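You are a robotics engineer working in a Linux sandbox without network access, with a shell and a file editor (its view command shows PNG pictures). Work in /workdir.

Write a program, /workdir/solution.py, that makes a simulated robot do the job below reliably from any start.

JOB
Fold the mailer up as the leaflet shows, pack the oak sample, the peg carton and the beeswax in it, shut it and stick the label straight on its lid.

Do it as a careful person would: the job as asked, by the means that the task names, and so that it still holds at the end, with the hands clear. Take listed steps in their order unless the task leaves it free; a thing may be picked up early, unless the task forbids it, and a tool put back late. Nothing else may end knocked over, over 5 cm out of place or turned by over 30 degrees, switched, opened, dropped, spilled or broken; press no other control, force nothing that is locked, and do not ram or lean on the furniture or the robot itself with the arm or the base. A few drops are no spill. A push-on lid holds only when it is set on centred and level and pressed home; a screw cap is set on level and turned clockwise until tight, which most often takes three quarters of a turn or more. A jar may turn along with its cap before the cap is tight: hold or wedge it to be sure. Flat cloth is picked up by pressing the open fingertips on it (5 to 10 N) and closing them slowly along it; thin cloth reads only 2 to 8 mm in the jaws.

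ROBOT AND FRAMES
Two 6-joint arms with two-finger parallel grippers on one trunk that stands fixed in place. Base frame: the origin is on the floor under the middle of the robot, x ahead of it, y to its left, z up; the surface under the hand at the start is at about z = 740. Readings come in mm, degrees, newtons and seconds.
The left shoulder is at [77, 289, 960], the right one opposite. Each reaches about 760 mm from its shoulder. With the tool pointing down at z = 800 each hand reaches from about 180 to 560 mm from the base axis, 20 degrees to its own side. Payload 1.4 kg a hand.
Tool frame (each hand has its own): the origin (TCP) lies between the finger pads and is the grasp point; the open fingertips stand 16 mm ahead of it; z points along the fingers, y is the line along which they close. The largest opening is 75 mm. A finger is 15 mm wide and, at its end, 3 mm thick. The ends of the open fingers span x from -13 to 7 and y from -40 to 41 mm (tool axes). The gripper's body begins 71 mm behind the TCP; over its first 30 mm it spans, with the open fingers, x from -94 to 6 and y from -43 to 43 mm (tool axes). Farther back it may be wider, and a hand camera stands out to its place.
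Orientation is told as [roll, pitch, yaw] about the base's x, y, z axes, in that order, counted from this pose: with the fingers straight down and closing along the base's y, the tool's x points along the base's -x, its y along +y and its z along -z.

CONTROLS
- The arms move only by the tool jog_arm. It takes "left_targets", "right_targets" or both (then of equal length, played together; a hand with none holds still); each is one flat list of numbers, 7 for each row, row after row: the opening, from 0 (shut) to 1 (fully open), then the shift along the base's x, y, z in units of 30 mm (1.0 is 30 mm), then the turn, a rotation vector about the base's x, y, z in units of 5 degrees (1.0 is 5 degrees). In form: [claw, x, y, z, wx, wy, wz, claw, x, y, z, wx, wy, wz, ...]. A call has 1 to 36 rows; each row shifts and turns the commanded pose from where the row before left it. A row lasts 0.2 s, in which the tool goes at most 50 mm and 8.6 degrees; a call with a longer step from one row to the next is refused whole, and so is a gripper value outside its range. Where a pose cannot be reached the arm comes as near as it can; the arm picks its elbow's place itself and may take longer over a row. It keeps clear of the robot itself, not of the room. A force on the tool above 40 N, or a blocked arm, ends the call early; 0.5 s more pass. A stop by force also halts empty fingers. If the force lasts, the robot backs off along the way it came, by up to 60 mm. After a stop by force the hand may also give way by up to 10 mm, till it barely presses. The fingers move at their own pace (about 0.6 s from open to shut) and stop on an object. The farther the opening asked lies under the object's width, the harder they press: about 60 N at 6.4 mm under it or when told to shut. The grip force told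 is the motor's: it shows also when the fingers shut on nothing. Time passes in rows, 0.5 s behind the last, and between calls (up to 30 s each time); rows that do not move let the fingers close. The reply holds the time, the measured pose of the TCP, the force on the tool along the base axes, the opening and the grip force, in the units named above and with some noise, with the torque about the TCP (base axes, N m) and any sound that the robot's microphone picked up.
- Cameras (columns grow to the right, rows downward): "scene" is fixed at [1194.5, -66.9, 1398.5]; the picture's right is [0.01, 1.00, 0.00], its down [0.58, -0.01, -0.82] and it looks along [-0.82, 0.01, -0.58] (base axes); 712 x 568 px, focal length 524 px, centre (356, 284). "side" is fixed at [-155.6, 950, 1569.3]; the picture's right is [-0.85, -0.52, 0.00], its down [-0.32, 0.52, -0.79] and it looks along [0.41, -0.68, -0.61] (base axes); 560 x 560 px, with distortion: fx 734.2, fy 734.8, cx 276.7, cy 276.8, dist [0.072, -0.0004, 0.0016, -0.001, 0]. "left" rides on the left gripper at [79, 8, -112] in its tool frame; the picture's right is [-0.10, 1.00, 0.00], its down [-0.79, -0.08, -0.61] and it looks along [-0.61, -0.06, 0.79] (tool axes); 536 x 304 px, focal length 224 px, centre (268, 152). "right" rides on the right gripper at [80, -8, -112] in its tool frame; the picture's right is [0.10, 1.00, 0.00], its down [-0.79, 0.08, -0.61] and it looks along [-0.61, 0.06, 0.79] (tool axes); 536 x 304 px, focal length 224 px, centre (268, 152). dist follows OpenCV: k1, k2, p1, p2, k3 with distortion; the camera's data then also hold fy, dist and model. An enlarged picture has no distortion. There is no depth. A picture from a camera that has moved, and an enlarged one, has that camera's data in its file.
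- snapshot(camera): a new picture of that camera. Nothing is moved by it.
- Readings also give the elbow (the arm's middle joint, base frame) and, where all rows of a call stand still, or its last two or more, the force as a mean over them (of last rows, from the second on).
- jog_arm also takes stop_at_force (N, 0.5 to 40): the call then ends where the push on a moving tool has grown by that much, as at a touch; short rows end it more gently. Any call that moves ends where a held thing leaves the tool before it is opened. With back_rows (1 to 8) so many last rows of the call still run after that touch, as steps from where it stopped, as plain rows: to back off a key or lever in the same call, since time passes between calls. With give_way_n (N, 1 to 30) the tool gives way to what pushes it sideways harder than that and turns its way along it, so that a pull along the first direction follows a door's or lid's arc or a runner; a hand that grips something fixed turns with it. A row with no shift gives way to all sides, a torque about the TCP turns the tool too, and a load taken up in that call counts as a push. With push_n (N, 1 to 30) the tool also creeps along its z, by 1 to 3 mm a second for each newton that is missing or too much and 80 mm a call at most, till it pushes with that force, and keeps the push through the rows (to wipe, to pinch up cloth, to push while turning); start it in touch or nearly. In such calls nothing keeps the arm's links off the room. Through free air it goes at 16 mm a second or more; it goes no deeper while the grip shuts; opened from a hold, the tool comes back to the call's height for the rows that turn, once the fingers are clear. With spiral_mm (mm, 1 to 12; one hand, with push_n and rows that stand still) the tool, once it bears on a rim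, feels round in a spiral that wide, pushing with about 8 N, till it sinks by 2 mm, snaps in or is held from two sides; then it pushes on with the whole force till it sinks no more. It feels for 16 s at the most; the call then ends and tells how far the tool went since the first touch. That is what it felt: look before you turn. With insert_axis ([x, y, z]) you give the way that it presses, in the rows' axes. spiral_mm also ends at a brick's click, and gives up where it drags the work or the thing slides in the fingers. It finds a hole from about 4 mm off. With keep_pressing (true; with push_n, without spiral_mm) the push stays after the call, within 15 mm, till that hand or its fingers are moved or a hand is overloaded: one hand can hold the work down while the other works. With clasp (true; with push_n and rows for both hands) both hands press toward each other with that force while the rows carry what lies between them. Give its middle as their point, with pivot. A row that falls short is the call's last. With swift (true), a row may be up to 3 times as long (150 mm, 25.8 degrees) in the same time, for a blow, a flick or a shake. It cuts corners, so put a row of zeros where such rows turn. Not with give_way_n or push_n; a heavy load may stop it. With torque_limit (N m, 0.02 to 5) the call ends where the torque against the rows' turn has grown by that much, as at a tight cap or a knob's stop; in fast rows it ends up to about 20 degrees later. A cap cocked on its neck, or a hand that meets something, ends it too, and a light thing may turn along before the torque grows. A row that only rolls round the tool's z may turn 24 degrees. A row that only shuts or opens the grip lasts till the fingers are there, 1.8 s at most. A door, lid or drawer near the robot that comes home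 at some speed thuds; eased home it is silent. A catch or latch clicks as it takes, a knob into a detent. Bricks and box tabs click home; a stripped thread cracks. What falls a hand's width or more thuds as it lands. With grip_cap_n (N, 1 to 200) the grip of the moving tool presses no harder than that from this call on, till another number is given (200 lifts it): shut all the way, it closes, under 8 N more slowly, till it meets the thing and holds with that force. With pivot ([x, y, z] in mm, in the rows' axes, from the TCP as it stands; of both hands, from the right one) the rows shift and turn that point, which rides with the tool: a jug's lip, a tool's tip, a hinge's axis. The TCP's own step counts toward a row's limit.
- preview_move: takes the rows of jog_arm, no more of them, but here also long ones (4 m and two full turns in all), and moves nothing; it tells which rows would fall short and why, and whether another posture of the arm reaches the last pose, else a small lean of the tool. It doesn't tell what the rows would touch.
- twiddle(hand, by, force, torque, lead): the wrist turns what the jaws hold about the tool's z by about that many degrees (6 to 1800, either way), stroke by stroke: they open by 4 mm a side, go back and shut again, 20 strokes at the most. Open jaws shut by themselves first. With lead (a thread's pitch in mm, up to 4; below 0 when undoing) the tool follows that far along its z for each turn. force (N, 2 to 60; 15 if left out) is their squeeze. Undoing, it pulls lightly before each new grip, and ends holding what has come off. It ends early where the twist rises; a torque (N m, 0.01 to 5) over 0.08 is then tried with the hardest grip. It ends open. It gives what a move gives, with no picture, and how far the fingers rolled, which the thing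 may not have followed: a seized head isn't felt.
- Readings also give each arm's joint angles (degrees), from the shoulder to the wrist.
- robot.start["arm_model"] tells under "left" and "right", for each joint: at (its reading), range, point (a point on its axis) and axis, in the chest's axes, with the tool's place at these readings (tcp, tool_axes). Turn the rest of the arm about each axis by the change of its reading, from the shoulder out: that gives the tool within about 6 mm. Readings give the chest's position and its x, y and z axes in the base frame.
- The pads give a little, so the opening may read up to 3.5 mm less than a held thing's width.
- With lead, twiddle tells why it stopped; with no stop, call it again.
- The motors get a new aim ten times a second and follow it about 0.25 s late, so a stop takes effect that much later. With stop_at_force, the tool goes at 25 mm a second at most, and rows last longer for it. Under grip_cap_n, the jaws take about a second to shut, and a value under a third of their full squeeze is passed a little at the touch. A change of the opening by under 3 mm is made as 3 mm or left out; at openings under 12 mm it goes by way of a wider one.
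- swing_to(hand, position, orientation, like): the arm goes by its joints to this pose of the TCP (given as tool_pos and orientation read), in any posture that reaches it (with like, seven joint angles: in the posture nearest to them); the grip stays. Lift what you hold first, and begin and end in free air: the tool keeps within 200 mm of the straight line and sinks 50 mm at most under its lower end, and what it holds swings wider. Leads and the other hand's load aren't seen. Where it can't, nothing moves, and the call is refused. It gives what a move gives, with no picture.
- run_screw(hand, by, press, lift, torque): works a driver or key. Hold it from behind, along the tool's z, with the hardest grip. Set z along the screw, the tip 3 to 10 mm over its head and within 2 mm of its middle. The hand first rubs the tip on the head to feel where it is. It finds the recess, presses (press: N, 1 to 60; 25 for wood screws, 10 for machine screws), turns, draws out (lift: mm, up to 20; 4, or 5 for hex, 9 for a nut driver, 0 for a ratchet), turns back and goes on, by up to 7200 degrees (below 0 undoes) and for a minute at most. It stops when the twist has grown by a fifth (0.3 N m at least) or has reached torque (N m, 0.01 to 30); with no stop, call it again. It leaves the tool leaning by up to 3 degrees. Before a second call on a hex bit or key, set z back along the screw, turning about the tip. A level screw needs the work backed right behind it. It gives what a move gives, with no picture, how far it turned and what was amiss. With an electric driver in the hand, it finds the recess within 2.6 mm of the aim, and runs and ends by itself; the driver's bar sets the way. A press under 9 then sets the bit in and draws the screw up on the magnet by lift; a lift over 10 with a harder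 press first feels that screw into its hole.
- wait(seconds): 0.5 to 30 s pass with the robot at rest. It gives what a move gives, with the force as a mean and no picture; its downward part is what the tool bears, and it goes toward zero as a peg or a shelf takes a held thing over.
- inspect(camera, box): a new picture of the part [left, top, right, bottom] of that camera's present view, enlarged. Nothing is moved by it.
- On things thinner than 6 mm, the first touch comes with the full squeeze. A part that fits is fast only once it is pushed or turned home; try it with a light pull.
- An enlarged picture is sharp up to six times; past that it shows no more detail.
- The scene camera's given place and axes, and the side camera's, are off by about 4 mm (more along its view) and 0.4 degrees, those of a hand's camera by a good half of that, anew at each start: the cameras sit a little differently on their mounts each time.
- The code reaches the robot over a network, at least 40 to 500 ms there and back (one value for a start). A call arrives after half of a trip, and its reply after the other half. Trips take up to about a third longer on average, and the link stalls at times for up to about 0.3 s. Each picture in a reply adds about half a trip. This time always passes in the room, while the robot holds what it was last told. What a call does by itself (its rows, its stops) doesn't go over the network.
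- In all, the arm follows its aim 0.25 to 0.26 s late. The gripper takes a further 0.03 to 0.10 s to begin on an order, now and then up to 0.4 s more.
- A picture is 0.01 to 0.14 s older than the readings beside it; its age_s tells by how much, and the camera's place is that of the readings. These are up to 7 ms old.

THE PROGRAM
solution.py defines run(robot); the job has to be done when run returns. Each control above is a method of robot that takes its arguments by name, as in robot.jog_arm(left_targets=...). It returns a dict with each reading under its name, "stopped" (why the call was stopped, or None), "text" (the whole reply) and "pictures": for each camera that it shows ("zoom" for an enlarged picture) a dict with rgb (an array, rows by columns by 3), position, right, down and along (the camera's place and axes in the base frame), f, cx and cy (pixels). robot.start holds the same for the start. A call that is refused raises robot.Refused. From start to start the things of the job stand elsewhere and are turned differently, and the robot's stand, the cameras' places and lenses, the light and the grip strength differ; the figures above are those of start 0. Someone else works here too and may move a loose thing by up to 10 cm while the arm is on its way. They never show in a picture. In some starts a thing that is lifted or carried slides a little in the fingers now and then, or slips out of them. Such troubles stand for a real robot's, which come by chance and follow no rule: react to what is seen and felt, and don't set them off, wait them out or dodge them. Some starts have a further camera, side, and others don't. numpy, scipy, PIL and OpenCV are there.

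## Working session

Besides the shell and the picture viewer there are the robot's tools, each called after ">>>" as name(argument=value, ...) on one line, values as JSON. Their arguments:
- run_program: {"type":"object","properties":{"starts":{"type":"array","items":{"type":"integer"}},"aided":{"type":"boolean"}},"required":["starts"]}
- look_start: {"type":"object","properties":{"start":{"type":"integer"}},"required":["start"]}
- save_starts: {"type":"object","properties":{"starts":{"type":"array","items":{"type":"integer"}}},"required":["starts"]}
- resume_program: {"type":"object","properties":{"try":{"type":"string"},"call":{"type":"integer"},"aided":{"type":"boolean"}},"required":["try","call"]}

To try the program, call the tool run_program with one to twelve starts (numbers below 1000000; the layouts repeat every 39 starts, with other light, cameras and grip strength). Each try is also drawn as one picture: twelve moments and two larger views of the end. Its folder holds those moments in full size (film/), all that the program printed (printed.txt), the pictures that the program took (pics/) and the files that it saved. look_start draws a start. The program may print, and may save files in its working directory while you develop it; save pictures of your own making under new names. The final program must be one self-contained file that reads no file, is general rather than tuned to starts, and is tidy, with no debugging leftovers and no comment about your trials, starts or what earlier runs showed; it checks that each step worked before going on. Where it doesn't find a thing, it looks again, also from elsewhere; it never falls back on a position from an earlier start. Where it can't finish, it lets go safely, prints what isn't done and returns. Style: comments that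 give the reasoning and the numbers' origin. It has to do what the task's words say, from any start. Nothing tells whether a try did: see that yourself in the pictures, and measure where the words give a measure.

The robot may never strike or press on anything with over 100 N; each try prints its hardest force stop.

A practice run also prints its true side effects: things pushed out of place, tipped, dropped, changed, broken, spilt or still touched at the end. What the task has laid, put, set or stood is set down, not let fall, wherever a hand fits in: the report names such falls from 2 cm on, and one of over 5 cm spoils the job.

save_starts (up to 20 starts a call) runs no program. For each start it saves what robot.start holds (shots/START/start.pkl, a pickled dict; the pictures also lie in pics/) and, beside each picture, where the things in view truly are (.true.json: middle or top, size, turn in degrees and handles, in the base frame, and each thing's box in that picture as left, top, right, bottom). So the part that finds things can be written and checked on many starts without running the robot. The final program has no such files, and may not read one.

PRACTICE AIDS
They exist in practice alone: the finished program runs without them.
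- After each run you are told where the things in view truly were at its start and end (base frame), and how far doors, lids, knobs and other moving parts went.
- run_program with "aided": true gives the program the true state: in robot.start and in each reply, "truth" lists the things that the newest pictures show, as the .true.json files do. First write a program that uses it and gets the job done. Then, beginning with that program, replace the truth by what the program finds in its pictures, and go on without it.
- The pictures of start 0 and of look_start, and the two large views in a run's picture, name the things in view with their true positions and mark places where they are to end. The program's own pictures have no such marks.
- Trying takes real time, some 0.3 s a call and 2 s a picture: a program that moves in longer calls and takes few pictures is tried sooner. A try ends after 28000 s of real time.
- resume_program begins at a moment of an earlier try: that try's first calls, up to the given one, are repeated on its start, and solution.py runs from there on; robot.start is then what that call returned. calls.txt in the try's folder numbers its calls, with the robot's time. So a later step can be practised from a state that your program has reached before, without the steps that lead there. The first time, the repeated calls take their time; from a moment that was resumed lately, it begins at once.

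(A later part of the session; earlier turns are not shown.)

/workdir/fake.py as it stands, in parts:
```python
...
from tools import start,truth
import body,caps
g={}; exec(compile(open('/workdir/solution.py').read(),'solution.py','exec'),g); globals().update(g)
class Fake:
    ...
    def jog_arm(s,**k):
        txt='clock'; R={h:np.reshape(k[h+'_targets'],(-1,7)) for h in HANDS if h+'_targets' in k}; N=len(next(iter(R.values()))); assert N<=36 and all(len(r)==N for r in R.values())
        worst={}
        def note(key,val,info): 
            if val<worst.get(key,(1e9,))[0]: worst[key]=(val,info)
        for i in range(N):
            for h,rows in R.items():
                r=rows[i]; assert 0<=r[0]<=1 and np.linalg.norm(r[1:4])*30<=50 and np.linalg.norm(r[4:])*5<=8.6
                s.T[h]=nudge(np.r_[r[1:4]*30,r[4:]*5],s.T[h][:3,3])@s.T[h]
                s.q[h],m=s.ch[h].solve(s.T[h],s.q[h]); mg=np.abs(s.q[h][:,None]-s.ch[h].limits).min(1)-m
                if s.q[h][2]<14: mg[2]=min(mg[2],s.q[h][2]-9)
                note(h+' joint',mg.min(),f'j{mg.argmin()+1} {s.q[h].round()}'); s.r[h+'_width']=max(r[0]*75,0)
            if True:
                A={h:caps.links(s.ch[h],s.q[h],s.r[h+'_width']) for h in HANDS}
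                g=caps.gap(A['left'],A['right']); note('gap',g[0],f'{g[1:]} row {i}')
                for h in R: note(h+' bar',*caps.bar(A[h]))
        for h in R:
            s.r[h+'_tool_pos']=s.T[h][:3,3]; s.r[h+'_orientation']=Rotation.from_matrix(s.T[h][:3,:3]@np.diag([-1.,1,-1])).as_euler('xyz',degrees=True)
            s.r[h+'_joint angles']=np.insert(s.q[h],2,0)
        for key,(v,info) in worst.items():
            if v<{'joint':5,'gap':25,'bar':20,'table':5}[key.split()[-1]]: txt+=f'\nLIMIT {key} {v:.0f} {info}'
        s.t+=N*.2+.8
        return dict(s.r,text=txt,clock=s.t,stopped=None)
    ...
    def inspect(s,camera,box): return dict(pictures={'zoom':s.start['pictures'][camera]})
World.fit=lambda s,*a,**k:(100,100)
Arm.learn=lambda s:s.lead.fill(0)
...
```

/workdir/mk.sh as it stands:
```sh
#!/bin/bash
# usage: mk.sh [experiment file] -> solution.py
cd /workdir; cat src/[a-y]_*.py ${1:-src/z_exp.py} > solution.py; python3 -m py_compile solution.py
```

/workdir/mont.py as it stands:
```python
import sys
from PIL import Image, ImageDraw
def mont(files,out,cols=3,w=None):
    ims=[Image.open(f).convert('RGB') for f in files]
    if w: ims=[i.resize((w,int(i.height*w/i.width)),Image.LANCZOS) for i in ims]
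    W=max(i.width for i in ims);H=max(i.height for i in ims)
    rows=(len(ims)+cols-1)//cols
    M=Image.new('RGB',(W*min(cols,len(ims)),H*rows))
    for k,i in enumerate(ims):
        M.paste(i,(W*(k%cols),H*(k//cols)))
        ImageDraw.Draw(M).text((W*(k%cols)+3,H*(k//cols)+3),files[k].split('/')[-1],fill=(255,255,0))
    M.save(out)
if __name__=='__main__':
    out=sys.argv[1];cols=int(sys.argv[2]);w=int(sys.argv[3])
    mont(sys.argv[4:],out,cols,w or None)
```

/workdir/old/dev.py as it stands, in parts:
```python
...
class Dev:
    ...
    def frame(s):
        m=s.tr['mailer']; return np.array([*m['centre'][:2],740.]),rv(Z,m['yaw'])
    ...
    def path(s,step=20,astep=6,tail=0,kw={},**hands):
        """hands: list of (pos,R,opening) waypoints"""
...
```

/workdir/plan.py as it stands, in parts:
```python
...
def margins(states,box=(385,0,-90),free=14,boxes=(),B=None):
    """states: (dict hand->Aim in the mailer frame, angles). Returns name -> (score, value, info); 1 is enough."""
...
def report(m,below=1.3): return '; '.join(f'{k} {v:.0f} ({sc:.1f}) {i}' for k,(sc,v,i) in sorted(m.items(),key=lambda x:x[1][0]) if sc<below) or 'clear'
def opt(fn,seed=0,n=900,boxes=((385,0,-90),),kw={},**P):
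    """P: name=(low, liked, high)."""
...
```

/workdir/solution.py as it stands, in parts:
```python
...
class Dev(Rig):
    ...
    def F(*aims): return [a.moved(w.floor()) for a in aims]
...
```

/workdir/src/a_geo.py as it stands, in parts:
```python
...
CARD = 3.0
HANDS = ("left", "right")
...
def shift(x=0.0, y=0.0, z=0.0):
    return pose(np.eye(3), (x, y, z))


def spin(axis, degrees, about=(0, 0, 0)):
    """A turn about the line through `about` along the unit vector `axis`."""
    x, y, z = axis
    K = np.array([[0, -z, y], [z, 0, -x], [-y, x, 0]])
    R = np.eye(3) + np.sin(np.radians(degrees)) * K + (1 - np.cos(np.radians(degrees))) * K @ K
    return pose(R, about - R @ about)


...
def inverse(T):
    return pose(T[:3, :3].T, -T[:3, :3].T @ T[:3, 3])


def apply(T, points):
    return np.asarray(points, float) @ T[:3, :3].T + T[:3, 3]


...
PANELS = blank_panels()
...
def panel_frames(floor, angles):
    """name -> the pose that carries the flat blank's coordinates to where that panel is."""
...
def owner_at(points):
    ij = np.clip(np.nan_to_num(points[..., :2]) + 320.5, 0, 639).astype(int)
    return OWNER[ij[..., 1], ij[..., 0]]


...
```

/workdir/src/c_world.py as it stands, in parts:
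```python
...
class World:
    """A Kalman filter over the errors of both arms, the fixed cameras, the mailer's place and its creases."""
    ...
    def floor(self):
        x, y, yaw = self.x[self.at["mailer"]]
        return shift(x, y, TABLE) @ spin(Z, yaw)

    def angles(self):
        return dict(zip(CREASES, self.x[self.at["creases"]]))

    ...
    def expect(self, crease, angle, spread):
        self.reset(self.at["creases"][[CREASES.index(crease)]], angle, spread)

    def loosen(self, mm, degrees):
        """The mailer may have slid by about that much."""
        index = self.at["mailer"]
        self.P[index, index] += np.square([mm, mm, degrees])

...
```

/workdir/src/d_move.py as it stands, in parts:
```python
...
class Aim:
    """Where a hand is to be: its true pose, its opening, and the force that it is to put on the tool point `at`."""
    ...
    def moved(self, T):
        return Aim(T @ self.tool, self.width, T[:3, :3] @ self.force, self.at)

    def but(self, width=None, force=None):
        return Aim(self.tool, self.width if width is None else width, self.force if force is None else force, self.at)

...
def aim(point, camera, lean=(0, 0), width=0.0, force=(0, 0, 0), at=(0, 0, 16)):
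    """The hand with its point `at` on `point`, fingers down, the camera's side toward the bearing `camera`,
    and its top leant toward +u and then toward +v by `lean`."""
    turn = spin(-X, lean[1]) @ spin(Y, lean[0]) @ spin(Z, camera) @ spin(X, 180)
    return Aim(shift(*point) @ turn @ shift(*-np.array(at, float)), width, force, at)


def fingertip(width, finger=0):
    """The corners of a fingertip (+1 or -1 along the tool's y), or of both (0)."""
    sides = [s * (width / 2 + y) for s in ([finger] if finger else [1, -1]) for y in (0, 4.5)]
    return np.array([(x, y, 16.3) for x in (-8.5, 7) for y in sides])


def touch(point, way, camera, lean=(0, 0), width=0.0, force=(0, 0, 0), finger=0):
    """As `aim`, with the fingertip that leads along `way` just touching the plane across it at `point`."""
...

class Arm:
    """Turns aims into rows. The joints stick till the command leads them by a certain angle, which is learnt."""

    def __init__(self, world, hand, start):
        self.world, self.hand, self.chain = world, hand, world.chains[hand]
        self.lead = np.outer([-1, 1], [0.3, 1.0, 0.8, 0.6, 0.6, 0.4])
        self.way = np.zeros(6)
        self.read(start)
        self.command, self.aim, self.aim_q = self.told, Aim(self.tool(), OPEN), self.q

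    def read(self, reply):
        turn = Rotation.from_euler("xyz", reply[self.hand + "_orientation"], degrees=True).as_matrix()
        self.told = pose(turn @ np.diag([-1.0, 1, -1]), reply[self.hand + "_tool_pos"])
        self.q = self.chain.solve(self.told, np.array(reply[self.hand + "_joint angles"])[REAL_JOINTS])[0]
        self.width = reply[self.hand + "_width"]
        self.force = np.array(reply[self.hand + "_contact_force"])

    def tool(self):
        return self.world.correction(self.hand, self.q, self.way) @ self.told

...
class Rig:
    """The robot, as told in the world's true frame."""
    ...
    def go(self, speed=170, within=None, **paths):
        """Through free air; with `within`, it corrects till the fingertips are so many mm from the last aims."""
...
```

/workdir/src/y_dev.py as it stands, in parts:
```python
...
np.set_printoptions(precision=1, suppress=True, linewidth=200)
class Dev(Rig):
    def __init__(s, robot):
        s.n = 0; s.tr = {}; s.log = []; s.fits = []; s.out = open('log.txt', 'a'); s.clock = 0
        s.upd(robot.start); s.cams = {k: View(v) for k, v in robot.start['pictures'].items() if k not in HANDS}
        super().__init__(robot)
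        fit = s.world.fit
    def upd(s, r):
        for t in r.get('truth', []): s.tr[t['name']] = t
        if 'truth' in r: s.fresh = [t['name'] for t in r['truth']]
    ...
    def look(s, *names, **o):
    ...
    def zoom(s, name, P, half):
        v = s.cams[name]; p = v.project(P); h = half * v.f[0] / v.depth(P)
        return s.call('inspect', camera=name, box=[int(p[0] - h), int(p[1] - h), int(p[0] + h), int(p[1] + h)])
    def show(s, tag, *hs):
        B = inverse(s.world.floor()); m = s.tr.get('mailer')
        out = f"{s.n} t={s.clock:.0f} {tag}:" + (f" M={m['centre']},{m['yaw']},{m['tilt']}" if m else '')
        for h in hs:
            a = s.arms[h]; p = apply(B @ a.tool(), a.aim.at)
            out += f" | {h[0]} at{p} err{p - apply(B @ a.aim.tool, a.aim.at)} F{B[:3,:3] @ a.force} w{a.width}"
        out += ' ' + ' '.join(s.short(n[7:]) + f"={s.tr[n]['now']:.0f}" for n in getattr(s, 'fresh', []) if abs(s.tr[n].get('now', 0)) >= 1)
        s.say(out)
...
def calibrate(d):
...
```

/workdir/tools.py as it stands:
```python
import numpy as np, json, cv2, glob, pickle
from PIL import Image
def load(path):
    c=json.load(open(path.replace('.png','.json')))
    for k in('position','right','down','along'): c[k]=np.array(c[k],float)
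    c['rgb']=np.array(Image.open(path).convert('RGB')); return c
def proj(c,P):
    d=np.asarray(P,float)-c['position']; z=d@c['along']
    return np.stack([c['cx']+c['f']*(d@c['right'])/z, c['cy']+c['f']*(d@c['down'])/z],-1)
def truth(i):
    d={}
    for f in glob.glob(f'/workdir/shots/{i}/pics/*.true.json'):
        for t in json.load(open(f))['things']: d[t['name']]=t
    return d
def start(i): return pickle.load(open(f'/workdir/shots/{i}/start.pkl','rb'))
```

```bash
cd /workdir && cat > t10.py <<'E'
from plan import *
def lifter(a,lean,share,u=122,crease=-59):
    v=236-(u-81.7)*21.5/59.3; A=aim((0,0,0),-90,(0,-lean),0,at=(7,0,16.3)).moved(spin(Z,-20)).moved(spin(X,a*share))
    return A.moved(shift(*apply(spin(X,a,(0,crease,1.5)),(u,v,0))))
def fn(hu,hv,cam,lu,lv,lean,share):
    H=touch((hu,hv,3),-Z,cam,(lu,lv),0)
    st=[(dict(left=H,right=lifter(a,lean,share)),{}) for a in(0,20,40)]
    return st
for b in((300,-30,-90),(325,-38,-94),(347,0,-96),(303,-104,-81),(300,80,-95)):
  for c in(180,270): opt(fn,n=300,boxes=[b],hu=(-60,10,30),hv=(-100,-80,-70),cam=(c-25,c,c+25),lu=(-45,0,0),lv=(0,0,30),lean=(0,0,25),share=(0,1,1))
E
python3 t10.py
```

```text
cost 0.09 hu=-16 hv=-74 cam=195 lu=-22 lv=9 lean=0 share=1
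   (300, -30, -90) gap 35 (1.0) #2 w4-palm; l bar 34 (1.2) #0 palm
cost 0.09 hu=-6 hv=-75 cam=279 lu=-12 lv=19 lean=0 share=1
   (300, -30, -90) l bar 33 (1.2) #0 palm; gap 43 (1.2) #1 w4-palm
cost 0.04 hu=-11 hv=-79 cam=179 lu=-19 lv=1 lean=2 share=1
   (325, -38, -94) gap 34 (1.0) #2 w4-palm; l bar 36 (1.3) #0 palm
cost 0.07 hu=-18 hv=-76 cam=278 lu=-9 lv=13 lean=3 share=1
   (325, -38, -94) l bar 34 (1.2) #0 palm
cost 0.04 hu=9 hv=-80 cam=177 lu=0 lv=1 lean=8 share=1
   (347, 0, -96) gap 27 (0.8) #2 w4-palm; r joint 9 (1.1) #0 j3=31
cost 0.05 hu=-12 hv=-80 cam=272 lu=-11 lv=8 lean=9 share=1
   (347, 0, -96) l bar 34 (1.2) #0 palm; gap 44 (1.3) #1 w4-palm
cost 0.11 hu=-19 hv=-80 cam=189 lu=-22 lv=15 lean=3 share=1
   (303, -104, -81) gap 30 (0.9) #2 w4-palm; l bar 35 (1.3) #0 palm
cost 0.09 hu=4 hv=-77 cam=291 lu=-13 lv=17 lean=3 share=1
   (303, -104, -81) l bar 34 (1.2) #0 palm; gap 43 (1.2) #1 w4-palm
cost 0.08 hu=-22 hv=-75 cam=189 lu=-20 lv=9 lean=5 share=1
   (300, 80, -95) l bar 34 (1.2) #0 palm; gap 43 (1.2) #2 w4-palm
cost 0.09 hu=-6 hv=-73 cam=281 lu=-9 lv=18 lean=5 share=1
   (300, 80, -95) l bar 34 (1.2) #0 palm
```

```bash
cd /workdir && python3 - <<'E'
s=open('src/d_move.py').read()
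s=s.replace('''class Arm:
''','''def finger_skin(width, finger):
    """Points on the edges of a finger's last 44 mm (or of both fingers'), from its outline in the pictures."""
    z = np.arange(16.3, -28, -1.5)
    slope, back = np.interp(-z, (-16.3, 0, 20, 33), (-8.5, -19.5, -32, -48)), np.interp(-z, (-16.3, 0, 12, 28), (4.5, 5.5, 8, 14))
    return np.concatenate([np.c_[x + 0 * z, s * (width / 2 + y) + 0 * z, z] for s in ([finger] if finger else [1, -1])
                           for x, y in ((7, 0), (7, back), (-8.5, back), (slope, 0), (slope, 4.5))])


def against(panel, frame, spot, camera, lean, width=0.0, finger=0, force=(0, 0, 0)):
    """The hand with its fingertip behind `spot` of a panel, so near that the finger touches the outer face.
    `force` is told in the flat blank's axes."""
    tip = fingertip(width, finger).mean(0)
    hand = aim(apply(frame, (*spot, 0)), camera, lean, width, frame[:3, :3] @ force, tip)
    skin = apply(inverse(frame) @ hand.tool, finger_skin(width, finger))
    over = skin[owner_at(skin) == list(PANELS).index(panel) + 1, 2].max()
    return hand.moved(shift(*-over * frame[:3, 2]))


class Arm:
''',1)
open('src/d_move.py','w').write(s)
E
cat > t10.py <<'E'
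from plan import *
I=np.eye(4)
def push(a,knots,ang={}):
    cam,lu,lv=(np.interp(a,knots[0],k) for k in knots[1:])
    return against('right wing',panel_frames(I,{'back':a})['right wing'],(131,194),cam,(lu,lv))
def fn1(hu,hv,hc,hl,c0,u0,v0,c1,u1,v1):
    H=touch((hu,hv,3),-Z,hc,(hl,0),40); K=((12,95),(c0,c1),(u0,u1),(v0,v1))
    return [(dict(left=H,right=push(a,K)),{'back':a,'front':15}) for a in(12,35,65,95)]
BX=((300,-30,-90),(347,0,-96),(300,60,-95))
for hc in(180,270):
  for c in(0,-90): opt(fn1,n=500,boxes=BX,kw=dict(free=28),hu=(-60,0,30),hv=(-35,0,30),hc=(hc,hc,hc),hl=(-45,0,0),c0=(c-50,c,c+50),u0=(30,45,60),v0=(-30,0,30),c1=(c-50,c,c+50),u1=(20,45,60),v1=(-30,0,30))
def fn2(hu,hc,hl,c0,u0,v0,c1,u1,v1):
    H=touch((hu,0,3),-Z,hc,(hl,0),75); K=((50,165),(c0,c1),(u0,u1),(v0,v1))
    return [(dict(left=H,right=push(a,K)),{'back':a,'front':15}) for a in(45,70,95,120,145,165)]
BX=((370,-30,-90),(390,30,-90))
for hc in(180,):
  for c in(0,-90): opt(fn2,n=500,boxes=BX,kw=dict(free=28),hu=(-220,-160,-150),hc=(hc,hc,hc),hl=(-45,0,0),c0=(c-50,c,c+50),u0=(30,45,60),v0=(-30,0,30),c1=(c-50,c,c+50),u1=(10,45,60),v1=(-30,0,30))
E
time python3 t10.py
```

```text
cost 2.83 hu=30 hv=-35 hc=180 hl=-40 c0=-46 u0=52 v0=11 c1=29 u1=28 v1=15
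   (300, -30, -90) l card 6 (0.4) #3 w4[70.  0.  0.] tuck; r card 4 (1.1) #1 finger[-14.  10. -16.] right wing; r table 27 (1.3) #0 palm[  91.  -24. -103.]
   (347, 0, -96) l card -8 (-0.6) #3 w4[70.  0.  0.] tuck; r card 4 (1.1) #1 finger[-14.  10. -16.] right wing; r table 27 (1.3) #0 palm[  91.  -24. -103.]
   (300, 60, -95) l card -9 (-0.7) #3 w4[70.  0.  0.] tuck; r card 4 (1.1) #1 finger[-14.  10. -16.] right wing; r table 27 (1.3) #0 palm[  91.  -24. -103.]; l bar 36 (1.3) #0 w4
cost 1.79 hu=-60 hv=-35 hc=180 hl=-43 c0=-102 u0=58 v0=-25 c1=-41 u1=53 v1=-13
   (300, -30, -90) l card 12 (0.9) #3 w4[70.  0.  0.] tuck; l bar 30 (1.1) #0 w4; r table 18 (1.2) #0 palm[ -5. -43. -62.]
   (347, 0, -96) l card -0 (-0.0) #3 w4[70.  0.  0.] left wing; r table 18 (1.2) #0 palm[ -5. -43. -62.]
   (300, 60, -95) l card -5 (-0.3) #3 w4[70.  0.  0.] left wing; l bar 33 (1.2) #0 w4; r table 18 (1.2) #0 palm[ -5. -43. -62.]
cost 2.14 hu=-55 hv=-2 hc=270 hl=-43 c0=-50 u0=58 v0=16 c1=-40 u1=32 v1=10
   (300, -30, -90) l card -1 (-0.1) #3 finger[-57.   0. -60.] left back ear; r table 26 (1.2) #0 palm[  91.  -24. -103.]; l bar 35 (1.3) #0 palm
   (347, 0, -96) l card -1 (-0.1) #3 finger[-57.   0. -60.] left back ear; r table 26 (1.2) #0 palm[  91.  -24. -103.]
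   (300, 60, -95) l card -1 (-0.1) #3 finger[-57.   0. -60.] left back ear; r table 26 (1.2) #0 palm[  91.  -24. -103.]
cost 2.17 hu=-60 hv=23 hc=270 hl=-45 c0=-73 u0=55 v0=11 c1=-66 u1=24 v1=16
   (300, -30, -90) l card -1 (-0.2) #2 finger[-71.   0. -41.] left wing; r card 5 (1.2) #2 finger[  7.   7. -15.] right wing
   (347, 0, -96) l card -1 (-0.2) #2 finger[-71.   0. -41.] left wing; r card 5 (1.2) #2 finger[  7.   7. -15.] right wing
   (300, 60, -95) l card -1 (-0.2) #2 finger[-71.   0. -41.] left wing; r card 5 (1.2) #2 finger[  7.   7. -15.] right wing
cost 0.13 hu=-195 hc=180 hl=-33 c0=-16 u0=48 v0=4 c1=2 u1=44 v1=5
   (370, -30, -90) l card 12 (1.2) #2 finger[-98.   8. -58.] left wing
   (390, 30, -90) l card 12 (1.2) #2 finger[-98.   8. -58.] left wing
cost 0.12 hu=-199 hc=180 hl=-31 c0=-85 u0=47 v0=-4 c1=-104 u1=43 v1=6
   (370, -30, -90) r card 5 (1.2) #0 finger[ -3.  10. -16.] right wing; l card 12 (1.2) #2 finger[-98.   8. -58.] left wing
   (390, 30, -90) r card 5 (1.2) #0 finger[ -3.  10. -16.] right wing; l card 12 (1.2) #2 finger[-98.   8. -58.] left wing
real	1m41.499s
user	1m36.507s
sys	0m0.125s
```

```bash
cd /workdir && python3 - <<'E'
s=open('src/d_move.py').read()
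s=s.replace('''class Arm:
''','''def hooked(frame, edge, inward, camera, lean, tip, overlap=0.0, along=0.0, across=0.0, width=0.0):
    """The hand with its point `tip` reaching `overlap` past a panel's edge, behind its outer face. It pushes
    `along` the panel (`inward` from the edge) and `across` it."""
    inward, normal = frame[:3, :3] @ inward, frame[:3, 2]
    hand = aim(apply(frame, (*edge, 0)), camera, lean, width, along * inward + across * normal, tip)
    fingers = hand.tool[:3, 2]
    return hand.moved(shift(*overlap * (fingers if fingers @ normal < 0 else inward)))


class Arm:
''',1)
open('src/d_move.py','w').write(s)
E
cat > t10.py <<'E'
from plan import *
I=np.eye(4)
def wing(a,cam,lu,lv,ov=0): return hooked(spin(X,a,(0,59,1.5)),(120,222),np.array([-.34,-.94,0]),cam,(lu,lv),(7,0,16.3),ov)
def fn1(hu,hv,hl,hw,v0,v1,v2,u2,top):
    H=touch((hu,hv,3),-Z,180,(hl,0),hw)
    return [(dict(left=H,right=wing(a,c,lu,lv)),{'back':a,'front':15}) for a,c,lu,lv in((0,-110,0,v0),(35,-110,u2/2,v1),(top,-110,u2,v2))]
BX=((300,-30,-90),(347,0,-96),(300,60,-95),(300,-100,-85))
opt(fn1,n=400,boxes=BX,kw=dict(free=20),hu=(-60,20,40),hv=(-35,0,30),hl=(-45,0,0),hw=(0,40,50),v0=(-20,0,0),v1=(-35,-25,0),v2=(-70,-45,0),u2=(-20,0,20),top=(75,75,75))
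def fn2(hu,hl,c,u0,v0,u1,v1,u2,v2):
    H=touch((hu,0,3),-Z,180,(hl,0),75); K=(35,95,165)
    return [(dict(left=H,right=wing(a,c,np.interp(a,K,(u0,u1,u2)),np.interp(a,K,(v0,v1,v2)),14)),{'back':a,'front':15}) for a in(30,60,95,120,145,165)]
BX=((370,-30,-90),(390,30,-90))
opt(fn2,n=500,boxes=BX,kw=dict(free=20),hu=(-220,-160,-150),hl=(-45,0,0),c=(-120,-100,-80),u0=(0,0,30),v0=(-30,0,0),u1=(0,0,30),v1=(-30,0,0),u2=(0,0,30),v2=(-30,0,30))
def fn3(hu,hv,hl,u,lu,v0,v1,c):
    H=touch((hu,hv,3),-Z,180,(hl,0),30)
    return [(dict(left=H,right=hooked(spin(-X,a,(0,-59,1.5)),(u,-127.5),Y,c,(lu,np.interp(a,(10,95),(v0,v1))),(0,-30,16.3),12,width=60)),{'back':35,'front':a}) for a in(12,35,65,95)]
opt(fn3,n=500,boxes=BX,kw=dict(free=20),hu=(-60,0,30),hv=(-30,10,35),hl=(-45,0,0),u=(25,40,75),lu=(0,0,30),v0=(-40,-30,0),v1=(-30,-10,20),c=(-20,0,20))
E
time python3 t10.py
```

```text
cost 0.08 hu=-10 hv=-5 hl=-22 hw=36 v0=-7 v1=-25 v2=-42 u2=4 top=75
   (300, -30, -90) gap 39 (1.1) #2 w4-finger
   (347, 0, -96) gap 42 (1.2) #1 w4-palm; r joint 10 (1.3) #0 j3=32
   (300, 60, -95) gap 42 (1.2) #1 w4-palm
   (300, -100, -85) gap 38 (1.1) #2 w4-finger
cost 0.21 hu=-203 hl=-30 c=-107 u0=10 v0=-20 u1=4 v1=-3 u2=0 v2=-3
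   (370, -30, -90) clear
   (390, 30, -90) clear
cost 1.43 hu=-24 hv=35 hl=-25 u=49 lu=13 v0=0 v1=-30 c=-6
   (370, -30, -90) r bar -3 (-0.1) #0 finger; gap 41 (1.2) #3 finger-finger
   (390, 30, -90) r bar 15 (0.5) #0 finger; gap 41 (1.2) #3 finger-finger
real	0m42.983s
user	0m40.215s
sys	0m0.098s
```

```bash
cd /workdir && cat > t10.py <<'E'
from plan import *
BX=((370,-30,-90),(390,30,-90))
def fn3(hu,hv,hl,u,lu,v0,v1,c,w):
    H=touch((hu,hv,3),-Z,180,(hl,0),30)
    return [(dict(left=H,right=hooked(spin(-X,a,(0,-59,1.5)),(u,-127.5),Y,c,(lu,np.interp(a,(10,95),(v0,v1))),(0,w/2,16.3),12,width=w)),{'back':35,'front':a}) for a in(12,35,65,95)]
opt(fn3,n=500,boxes=BX,kw=dict(free=20),hu=(-60,0,30),hv=(-30,10,35),hl=(-45,0,0),u=(25,40,75),lu=(0,0,30),v0=(-40,-30,0),v1=(-30,-10,20),c=(-20,0,20),w=(30,50,75))
E
time python3 t10.py
```

```text
cost 0.34 hu=-57 hv=35 hl=-32 u=62 lu=15 v0=-2 v1=-30 c=1 w=43
   (370, -30, -90) gap 40 (1.2) #3 finger-finger; r bar 32 (1.2) #0 w4
   (390, 30, -90) gap 40 (1.2) #3 finger-finger
real	0m12.434s
user	0m12.084s
sys	0m0.079s
```

```bash
cd /workdir && cat > src/e_fold.py <<'E'


# ---------------------------------------------------------------- folding

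def rest_angle(folded):
    """Where a crease comes to rest after it was folded that far."""
    return max(0.0, 0.55 * (folded - 8))


def hinge(crease, angle):
    _, at, axis, _ = PANELS[crease]
    return spin(axis, angle, at)


def steps(first, last, size=14):
    return np.linspace(first, last, int(abs(last - first) / size) + 2)


NOTHING = np.zeros(3)
STRAIGHT_EDGE = (7, 0, 16.3)
WING_EDGE, WING_INWARD = (120, 222), np.array([-0.34, -0.94, 0])


class Folder(Rig):
    """The moves that fold the mailer, told in its own frame."""

    def local(self, *aims):
        return [a.moved(self.world.floor()) for a in aims]

    def hold(self, hand, spot, camera, lean, width, force, height=50):
        down = touch((*spot, CARD), -Z, camera, lean, width)
        self.go(**{hand: self.local(down.moved(shift(z=height)), down.moved(shift(z=6)))})
        self.push(**{hand: self.local(down, down.but(force=-force * Z))})

    def let_go(self, hand, height=50):
        eased = self.arms[hand].aim.but(force=NOTHING)
        self.push(**{hand: [eased]})
        self.go(**{hand: [eased.moved(shift(z=height))]})

    def engage(self, hand, path, inward):
        """Sets the fingertips on the table before a flat edge and pushes them against it."""
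        clear = path.but(force=NOTHING).moved(shift(*-3.5 * inward))
        self.go(within=1, **{hand: self.local(clear.moved(shift(z=25)), clear.moved(shift(z=5)))})
        self.world.loosen(1, 0.5)
        self.look(*HANDS)
        down = clear.but(force=-1.5 * Z)
        self.push(30, 1, **{hand: self.local(down, down, path.but(force=path.force * (1, 1, 0) - Z))})

    def lift_rear(self, crease, top, low, along=5):
        sense = 1
        at = (0, -59 if crease == "front" else 59, CARD / 2)
        def wing(a, along=along, across=1.3):
            lean = (np.interp(a, (0, 75), (0, 5)), np.interp(a, (0, 35, 75), (-6, -25, -42)))
            return hooked(spin(X, a, at), WING_EDGE, WING_INWARD, -110, lean, STRAIGHT_EDGE, 0, along, across)
        self.engage("right", wing(0), WING_INWARD); self.show('edge', 'right')
        self.push(80, right=self.local(*map(wing, steps(4, top, 8)))); self.show('top', 'right')
        self.push(100, right=self.local(*[wing(a, along - 1, 0.6) for a in steps(top, low)[1:]])); self.show('low', 'right')
        free = wing(low, 0, 0)
        self.go(right=self.local(free.moved(shift(5, 15, 0)), free.moved(shift(5, 15, 50)))); self.show('released', 'right')
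E
sed -i 's/class Dev(Rig)/class Dev(Folder)/' src/y_dev.py
cat > src/z_exp.py <<'E'
def experiment(d):
    w = d.world; calibrate(d); F = d.local
    d.go(right=F(aim((130, 200, 70), -110)), left=F(aim((-40, -70, 70), 180, (-20, 8))))
    d.hold('left', (-10, -76), 180, (-20, 8), 0, 20)
    d.lift_rear('front', 38, 12)
    d.let_go('left', 30); d.show('let go')
    d.hold('left', (-10, -5), 180, (-22, 0), 36, 22, 30); w.expect('front', 15, 10)
    d.lift_rear('back', 75, 35)
    w.expect('back', 34, 10); d.look('left', 'right')
    d.let_go('left', 30)
    d.hold('left', (-203, 0), 180, (-30, 0), 75, 25, 30); w.loosen(1, .5); d.look('left', 'right')
    def wing(a, along=0, across=1.3, ov=14): return hooked(hinge('back', a), WING_EDGE, WING_INWARD, -105, (np.interp(a, (35, 165), (10, 0)), np.interp(a, (35, 95), (-18, -3))), STRAIGHT_EDGE, ov, along, across)
    a = w.angles()['back']
    if a < 15 and not os.environ.get('V'): return
    near = wing(a, 0, 0).moved(shift(2, 7, 0))
    d.go(right=F(near.moved(shift(z=35)), near))
    for lo, top in ((a, 90), (90, 130), (130, 165)):
        d.push(100, right=F(*[wing(b, np.interp(b, (35, 80), (3, 0))) for b in steps(lo, top)])); d.show(f'to {top}', 'right')
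    d.zoom('scene', w.floor()[:3, 3], 280)
    d.push(150, right=F(*[wing(b, 0, 0) for b in steps(165, 70)])); d.show(f'back', 'right')
    d.go(right=F(wing(70, 0, 0).moved(shift(60, 0, 30)))); d.show('released')
    w.expect('back', 85, 10); d.look('left', 'right', 'scene')
E
python3 - <<'E'
s=open('/workdir/fake.py').read()
s=s.replace("import body,caps\n","import plan\n")
a=s.index("            if True:"); b=s.index("        for h in R:\n            s.r[h+'_tool_pos']")
s=s[:a]+"            states.append(({h:Aim(inverse(Fake.d.world.floor())@s.T[h],s.r[h+'_width']) for h in HANDS},Fake.d.world.angles()))\n"+s[b:]
s=s.replace("        worst={}\n","        worst={}; states=[]\n")
s=s.replace("        s.t+=N*.2+.8","""        m=plan.margins(states,B=Fake.d.world.floor(),free=22); m={k:v for k,v in m.items() if 'joint' not in k and (k[0] in [h[0] for h in R] or k=='gap') and not ('card' in k and (Fake.pushing or v[0]>.6))}
        if plan.report(m,.75)!='clear': txt+='\\nLIMIT '+plan.report(m,.75)
        s.t+=N*.2+.8""")
s=s.replace("World.fit=","""_i,_p=Dev.__init__,Rig.push; Fake.pushing=False
def init(s,r): Fake.d=s; _i(s,r)
def push(s,*a,**k): Fake.pushing=True; r=_p(s,*a,**k); Fake.pushing=False; return r
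Dev.__init__,Rig.push=init,push
World.fit=""",1)
open('/workdir/fake.py','w').write(s)
E
./mk.sh && V=29 python3 fake.py 29 28 18
```

```text
start 29 cpu 1.9 48 t=65 released: M=[325.0, -3
   15 ['l table -10 (-2.2) #4 finger[ 5.  8. -8.]'] < 19 t=18 edge
   23 ['l table -1 (-0.3) #0 finger[ 5.  8. -8.]'] < 24 t=29 let go
   26 ['l table -25 (-5.7) #5 finger[-14.   7.  -6.]'] < 30 t=36 edge
   36 ['l table -17 (-3.6) #0 finger[ 5.  8. -8.]'] < 43 t=55 to 90
   39 ['l table -14 (-3.1) #5 finger[ 5.  8. -8.]'] < 43 t=55 to 90
start 28 cpu 2.6 48 t=65 released: M=[347.0, 0.
   13 ['right joint -1 j4 [14. 78. 14. 88. 90. 40.]'] < 19 t=18 edge
   15 ['l table -6 (-1.4) #4 finger[ 5.  8. -8.]'] < 19 t=18 edge
   16 ['right joint 4 j4 [14. 80. 14. 83. 91. 40.]'] < 19 t=18 edge
   19 ['right joint 5 j3 [15. 86. 14. 75. 92. 40.]'] < 19 t=18 edge
   23 ['l table 1 (0.3) #0 finger[ 5.  8. -8.]'] < 24 t=29 let go
   26 ['l table -23 (-4.9) #5 finger[ 5.  8. -8.]'] < 30 t=36 edge
   27 ['right joint 5 j3 [14. 82. 14. 77. 92. 41.]'] < 30 t=36 edge
   30 ['right joint 5 j3 [15. 86. 14. 75. 92. 40.]'] < 30 t=36 edge
   36 ['l table -14 (-3.0) #0 finger[ 5.  8. -8.]'] < 43 t=55 to 90
   39 ['l table -17 (-3.6) #5 finger[ 5.  8. -8.]'] < 43 t=55 to 90
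start 18 cpu 2.2 48 t=66 released: M=[303.0, -1
   15 ['l table -23 (-5.3) #4 finger[-14.   7.  -6.]; l bar 8 (0.3) #4 palm'] < 19 t=19 edge
   23 ['l table -12 (-2.5) #0 finger[ 5.  8. -8.]; l bar 12 (0.4) #0 palm'] < 24 t=30 let go
   26 ['l table -35 (-8.0) #5 finger[-14.   7.  -6.]'] < 30 t=37 edge
   36 ['l table -23 (-5.3) #0 finger[-14.   7.  -6.]'] < 43 t=57 to 90
   39 ['l table -12 (-2.6) #5 finger[ 5.  8. -8.]; l bar -3 (-0.1) #5 finger'] < 43 t=57 to 90
```

```bash
cd /workdir && sed -i "s/not ('card' in k and (Fake.pushing or v\[0\]>.6))/not (('card' in k or 'table' in k) and (Fake.pushing or v[0]>.6))/" fake.py && V=29 python3 fake.py 15 37; cat > lg.sh <<'E'
#!/bin/bash
# short view of a run's log
for d in /workdir/runs/$1_*; do echo "== $(basename $d)"; grep -v "cal:" $d/log.txt | grep -vE "^   look (3|6|9|12) " | sed -E 's/ +/ /g; s/\[ /[/g; s/\.0([],])/\1/g' | cut -c1-${2:-200}; grep -A12 Traceback $d/printed.txt | tail -3 | cut -c1-250; done
E
chmod +x lg.sh
```

```text
start 15 cpu 2.0 48 t=65 released: M=[338.0, -9
start 37 cpu 1.8 48 t=66 released: M=[343.0, -4
```

>>> run_program(starts=[29,15], aided=true)

```text
start 29: the program ran to its end; ended at 78 s after 57 calls; force stops 0; side effects: care box left inner is still touched; picture: runs/022_start29/film.png
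truly, at the start (base frame, mm): mailer middle [325.0, -38.0, 741.0], turned -94.0 degrees; oak sample middle [384.0, 273.0, 748.0], turned 105.0 degrees; mailer inside top [329.0, -38.0, 743.0], turned -94.0 degrees; peg carton middle [279.0, 333.0, 748.0], turned 91.0 degrees; beeswax middle [206.0, 231.0, 748.0], turned -158.0 degrees; label middle [257.0, -419.0, 815.0], turned -114.0 degrees; mailer left inner wall middle [339.0, 165.0, 741.0], turned to 0.0 degrees (shut 90.0, open 0.0); mailer right outer wall middle [316.0, -166.0, 741.0], turned to -0.0 degrees (shut 90.0, open 0.0); mailer left wall top middle [337.0, 128.0, 741.0], turned to 0.0 degrees (shut 90.0, open 0.0); mailer right front ear middle [225.0, -147.0, 741.0], turned to -0.0 degrees (shut 90.0, open 0.0); mailer front wall middle [232.0, -31.0, 741.0], turned to 0.0 degrees (shut 90.0, open 0.0); mailer right wall top middle [314.0, -203.0, 741.0], turned to 0.0 degrees (shut 90.0, open 0.0); mailer right back ear middle [409.0, -160.0, 741.0], turned to 0.0 degrees (shut 90.0, open 0.0); mailer back wall middle [419.0, -44.0, 741.0], turned to -0.0 degrees (shut 90.0, open 0.0); mailer left outer wall middle [334.0, 90.0, 741.0], turned to -0.0 degrees (shut 90.0, open 0.0); mailer right inner wall middle [311.0, -240.0, 741.0], turned to 0.0 degrees (shut 90.0, open 0.0)
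truly, at the end (base frame, mm): mailer middle [324.0, -38.0, 742.0], turned -94.0 degrees; oak sample middle [384.0, 273.0, 748.0], turned 105.0 degrees; mailer inside top [328.0, -38.0, 743.0], turned -94.0 degrees; peg carton middle [279.0, 333.0, 748.0], turned 91.0 degrees; beeswax middle [206.0, 231.0, 748.0], turned -158.0 degrees; label middle [257.0, -419.0, 815.0], turned -114.0 degrees; mailer left inner wall middle [340.0, 165.0, 741.0], turned to 0.1 degrees (shut 90.0, open 0.0); mailer left wall top middle [337.0, 128.0, 741.0], turned to -0.1 degrees (shut 90.0, open 0.0); mailer left outer wall middle [334.0, 90.0, 742.0], turned to -0.0 degrees (shut 90.0, open 0.0); mailer left front ear middle [241.0, 85.0, 742.0], turned to 0.0 degrees (shut 90.0, open 0.0); mailer left back ear middle [425.0, 71.0, 742.0], turned to 0.0 degrees (shut 90.0, open 0.0); mailer right back ear middle [407.0, -161.0, 742.0], turned to -0.0 degrees (shut 90.0, open 0.0); mailer right lid wing middle [501.0, -159.0, 742.0], turned to -0.0 degrees (shut 90.0, open 0.0); mailer right wall top middle [312.0, -203.0, 742.0], turned to -0.0 degrees (shut 90.0, open 0.0); mailer right inner wall middle [309.0, -240.0, 742.0], turned to -0.0 degrees (shut 90.0, open 0.0); mailer left lid wing middle [517.0, 56.0, 742.0], turned to 0.0 degrees (shut 90.0, open 0.0)
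truly, parts that move: mailer left inner wall turns from 90 (shut) to 0 (open) degrees: 0 at the start, 0 to 0.1 on the way, 0.1 at the end; mailer right outer wall turns from 90 (shut) to 0 (open) degrees: -0 at the start, -0 to -0 on the way, 0 at the end; mailer left wall top turns from 90 (shut) to 0 (open) degrees: 0 at the start, -0.1 to 0 on the way, -0.1 at the end; mailer right front ear turns from 90 (shut) to 0 (open) degrees: -0 at the start, -0 to -0 on the way, 0 at the end; mailer front wall turns from 90 (shut) to 0 (open) degrees: 0 at the start, 0 to 0 on the way, 0 at the end; mailer right wall top turns from 90 (shut) to 0 (open) degrees: 0 at the start, 0 to 0 on the way, -0 at the end; mailer right back ear turns from 90 (shut) to 0 (open) degrees: 0 at the start, 0 to 0 on the way, -0 at the end; mailer back wall turns from 90 (shut) to 0 (open) degrees: -0 at the start, -0 to 0.1 on the way, 0 at the end

start 15: the program ran to its end; ended at 80 s after 54 calls; force stops 0; side effects: care box left inner is still touched; picture: runs/022_start15/film.png
truly, at the start (base frame, mm): mailer middle [338.0, -95.0, 741.0], turned -109.0 degrees; oak sample middle [497.0, 258.0, 748.0], turned -14.0 degrees; mailer inside top [342.0, -97.0, 743.0], turned -109.0 degrees; peg carton middle [363.0, 281.0, 748.0], turned 0.0 degrees; beeswax middle [386.0, 187.0, 748.0], turned -5.0 degrees; label middle [460.0, -405.0, 815.0], turned -112.0 degrees; mailer left front ear middle [289.0, 45.0, 741.0], turned to -0.0 degrees (shut 90.0, open 0.0); mailer left wall top middle [392.0, 61.0, 741.0], turned to 0.0 degrees (shut 90.0, open 0.0); mailer left inner wall middle [404.0, 97.0, 741.0], turned to 0.0 degrees (shut 90.0, open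 0.0); mailer left outer wall middle [380.0, 26.0, 741.0], turned to -0.0 degrees (shut 90.0, open 0.0); mailer right outer wall middle [296.0, -216.0, 741.0], turned to -0.0 degrees (shut 90.0, open 0.0); mailer front wall middle [250.0, -65.0, 741.0], turned to 0.0 degrees (shut 90.0, open 0.0); mailer right front ear middle [213.0, -175.0, 741.0], turned to -0.0 degrees (shut 90.0, open 0.0); mailer back wall middle [427.0, -126.0, 741.0], turned to -0.0 degrees (shut 90.0, open 0.0); mailer right wall top middle [284.0, -252.0, 741.0], turned to 0.0 degrees (shut 90.0, open 0.0); mailer right back ear middle [387.0, -235.0, 741.0], turned to 0.0 degrees (shut 90.0, open 0.0)
truly, at the end (base frame, mm): mailer middle [338.0, -95.0, 742.0], turned -109.0 degrees; oak sample middle [497.0, 258.0, 748.0], turned -14.0 degrees; mailer inside top [342.0, -97.0, 743.0], turned -109.0 degrees; peg carton middle [363.0, 281.0, 748.0], turned 0.0 degrees; beeswax middle [386.0, 187.0, 748.0], turned -5.0 degrees; label middle [460.0, -405.0, 815.0], turned -112.0 degrees; mailer left inner wall middle [404.0, 97.0, 741.0], turned to 0.1 degrees (shut 90.0, open 0.0); mailer left wall top middle [392.0, 61.0, 741.0], turned to -0.0 degrees (shut 90.0, open 0.0); mailer left outer wall middle [380.0, 26.0, 742.0], turned to -0.0 degrees (shut 90.0, open 0.0); mailer left front ear middle [289.0, 45.0, 742.0], turned to 0.0 degrees (shut 90.0, open 0.0); mailer left back ear middle [463.0, -16.0, 742.0], turned to -0.0 degrees (shut 90.0, open 0.0); mailer right back ear middle [387.0, -235.0, 742.0], turned to -0.0 degrees (shut 90.0, open 0.0); mailer right lid wing middle [478.0, -258.0, 742.0], turned to 0.7 degrees (shut 90.0, open 0.0); label feeder middle [490.0, -417.0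, 777.0], turned -112.0 degrees; mailer left lid wing middle [549.0, -54.0, 742.0], turned to 0.2 degrees (shut 90.0, open 0.0); mailer right wall top middle [284.0, -252.0, 742.0], turned to -0.0 degrees (shut 90.0, open 0.0)
truly, parts that move: mailer left front ear turns from 90 (shut) to 0 (open) degrees: -0 at the start, -0 to -0 on the way, 0 at the end; mailer left wall top turns from 90 (shut) to 0 (open) degrees: 0 at the start, 0 to 0 on the way, -0 at the end; mailer left inner wall turns from 90 (shut) to 0 (open) degrees: 0 at the start, 0 to 0.1 on the way, 0.1 at the end; mailer left outer wall turns from 90 (shut) to 0 (open) degrees: -0 at the start, -0 to 0.2 on the way, -0 at the end; mailer right outer wall turns from 90 (shut) to 0 (open) degrees: -0 at the start, -0 to 0.2 on the way, 0.1 at the end; mailer front wall turns from 90 (shut) to 0 (open) degrees: 0 at the start, 0 to 0.1 on the way, 0.1 at the end; mailer right front ear turns from 90 (shut) to 0 (open) degrees: -0 at the start, -0 to -0 on the way, 0 at the end; mailer back wall turns from 90 (shut) to 0 (open) degrees: -0 at the start, -0.3 to 0.4 on the way, 0.4 at the end
```

```bash
cd /workdir && ./lg.sh 022
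```

```text
== 022_start15
 look 21 ('left', 'right') 155/178 mailer [338.5 -95.6 -109.2] d [0.4 -0.5 -0.1] 
22 t=28 edge: M=[338, -95, 742],-109,0 | r at[118.4 219. 1.7] err[-1.6 -3. 1.7] F[1.4 6.2 -0.1] w0.0 
23 t=32 top: M=[338, -95, 742],-109,0 | r at[117.3 124.1 157. ] err[-2.7 -39.2 -16.3] F[-2.4 7.7 0.4] w0.0 rlw=1
24 t=34 low: M=[338, -95, 742],-109,0 | r at[115.1 183.7 52.6] err[-4.9 -32.5 -5.8] F[1.4 -6. 0.4] w0.0 rlw=1
25 t=36 released: M=[338, -95, 742],-109,0 | r at[126.1 230.8 103.6] err[1.1 -0.4 -4.8] F[-0.9 -1.1 -3.2] w0.0 rlw=1
27 t=38 let go: M=[338, -95, 742],-109,0 rlw=1
 look 32 ('left', 'right') 169/191 mailer [337.9 -95.3 -109.1] d [-0.6 0.2 0.1] 
33 t=47 edge: M=[338, -95, 741],-109,0 | r at[119.8 219.2 1.6] err[-0.2 -2.8 1.6] F[0.3 10.9 -0.9] w0.0 rlw=1
34 t=51 top: M=[338, -95, 741],-109,0 | r at[124. 72.1 137.3] err[4. -30.6 -21.2] F[-4. 5.8 0.8] w0.0 
35 t=53 low: M=[338, -95, 741],-109,0 | r at[117.3 160.4 79.6] err[-2.7 -32.9 -14.1] F[2.6 -7.6 0. ] w0.0 
36 t=55 released: M=[338, -95, 741],-109,0 | r at[125. 209.5 145.7] err[-0. 1.1 2. ] F[-1.1 3.1 -2.7] w0.0 
 look 38 ('left', 'right') 40/150 mailer [337.9 -95.2 -109.1] d [0. 0.2 -0. ] ba=30
 look 44 ('left', 'right') 34/204 mailer [337.6 -94.2 -108.7] d [-0.3 1. 0.4] ba=30
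46 t=68 to 90: M=[338, -95, 742],-109,0 | r at[122.6 51.2 150.9] err[4. -10.3 0.3] F[-1.1 6.1 -0.5] w0.0 
47 t=70 to 130: M=[338, -95, 742],-109,0 | r at[120.4 -43.8 115.5] err[5.2 -7.7 -1.7] F[1.3 1.2 -0.2] w0.0 
48 t=73 to 165: M=[338, -95, 742],-109,0 | r at[121.3 -89. 39.8] err[6. -3.7 -1.9] F[1.1 0.6 2.8] w0.0 
50 t=77 back: M=[338, -95, 742],-109,0 | r at[117.6 119.3 140.7] err[-0.6 0.9 0.3] F[1.8 -7.7 -2.3] w0.0 
51 t=78 released: M=[338, -95, 742],-109,0 
 look 54 ('left', 'right', 'scene') 111/401 mailer [337.8 -93.9 -108.8] d [0.2 0.3 -0.1] ba=88
== 022_start29
 look 21 ('left', 'right') 92/184 mailer [325.6 -38.1 -93.9] d [0.2 -0.1 -0.1] 
22 t=26 edge: M=[325, -38, 742],-94,0 | r at[111.1 227.6 27.6] err[-8.9 5.6 27.6] F[5.3 -8.6 7.5] w0.0 
23 t=30 top: M=[325, -38, 742],-94,0 | r at[114.4 118.8 148.2] err[-5.6 -44.5 -25.1] F[-0.5 4. -0.8] w0.0 
24 t=32 low: M=[325, -38, 742],-94,0 | r at[112. 189.6 52. ] err[-8. -26.5 -6.5] F[2.8 -11.2 0.4] w0.0 
25 t=34 released: M=[325, -38, 742],-94,0 | r at[126.8 227.1 88.8] err[1.8 -4.1 -19.7] F[-3. 8.2 -0.4] w0.0 
27 t=36 let go: M=[325, -38, 742],-94,0 
 look 35 ('left', 'right') 77/203 mailer [325. -37.9 -93.9] d [-0.6 0.3 0. ] fr=15
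36 t=47 edge: M=[325, -38, 741],-94,0 | r at[113.9 213.1 13.9] err[-6.1 -8.9 13.9] F[6.1 -9.5 6. ] w0.0 
37 t=52 top: M=[324, -38, 741],-94,0 | r at[121.2 65.3 121.2] err[1.2 -37.4 -37.3] F[0.3 2.4 -1.8] w0.0 
38 t=54 low: M=[324, -38, 741],-94,0 | r at[115. 160.3 76.2] err[-5. -33.1 -17.6] F[2.1 -8.2 -0.1] w0.0 
39 t=55 released: M=[324, -38, 741],-94,0 | r at[125.9 206.8 129.9] err[0.9 -1.6 -13.8] F[-1.4 2.2 -2.7] w0.0 
 look 41 ('left', 'right') 20/150 mailer [324.9 -37.9 -93.9] d [-0.1 -0. 0. ] fr=15 ba=35
 look 47 ('left', 'right') 6/190 mailer [324.9 -37.9 -93.9] d [-0. -0. 0.] fr=15 ba=35
49 t=67 to 90: M=[324, -38, 742],-94,0 | r at[117.8 56.9 147.9] err[-0.8 -4.6 -2.7] F[-2.1 10.2 -0.1] w0.0 
50 t=69 to 130: M=[324, -38, 742],-94,0 | r at[115.1 -40.5 115.6] err[-0.1 -4.3 -1.7] F[-1.6 5.2 -0.3] w0.0 
51 t=72 to 165: M=[324, -38, 742],-94,0 | r at[114.4 -83.8 42.9] err[-0.9 1.6 1.2] F[2.7 -2. 2.8] w0.0 
53 t=76 back: M=[324, -38, 742],-94,0 | r at[118.3 115.5 139.5] err[0.1 -2.9 -0.9] F[2. -10.1 -1.9] w0.0 
54 t=77 released: M=[324, -38, 742],-94,0 
 look 57 ('left', 'right', 'scene') 152/445 mailer [324.6 -37.6 -94. ] d [-0.3 0.3 -0.2] ba=84
```

```bash
cd /workdir && ls runs/022_start15/film runs/022_start15/pics | head -50 | tr '\n' ' '; python3 mont.py tmp/m.png 2 0 runs/022_start15/pics/021_right.png runs/022_start15/pics/032_right.png runs/022_start29/pics/021_right.png runs/022_start29/pics/035_right.png; sed -n 18,26p runs/022_start15/calls.txt | cut -c1-200
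```

```text
runs/022_start15/film: 00_0s.png 01_5s.png 02_16s.png 03_22s.png 04_27s.png 05_40s.png 06_47s.png 07_59s.png 08_65s.png 09_71s.png 10_79s.png 11_80s.png  runs/022_start15/pics: 000_left.json 000_left.png 000_right.json 000_right.png 000_scene.json 000_scene.png 000_side.json 000_side.png 002_left.json 002_left.png 003_right.json 003_right.png 006_left.json 006_left.png 007_right.json 007_right.png 009_left.json 009_left.png 010_right.json 010_right.png 013_left.json 013_left.png 014_right.json 014_right.png 024_left.json 024_left.png 025_right.json 025_right.png 038_left.json 038_left.png 039_right.json 039_right.png 046_left.json 046_left.png 047_right.json 18 23.6 s jog_arm
19 24.8 s jog_arm
20 25.0 s snapshot
21 25.4 s snapshot
22 27.5 s jog_arm
23 31.7 s jog_arm
24 34.1 s jog_arm
25 35.7 s jog_arm
26 37.4 s jog_armTraceback (most recent call last):
  File "/workdir/mont.py", line 15, in <module>
    mont(sys.argv[4:],out,cols,w or None)
    ~~~~^^^^^^^^^^^^^^^^^^^^^^^^^^^^^^^^^
  File "/workdir/mont.py", line 4, in mont
    ims=[Image.open(f).convert('RGB') for f in files]
         ~~~~~~~~~~^^^
    fp = builtins.open(filename, "rb")
FileNotFoundError: [Errno 2] No such file or directory: 'runs/022_start15/pics/021_right.png'
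```

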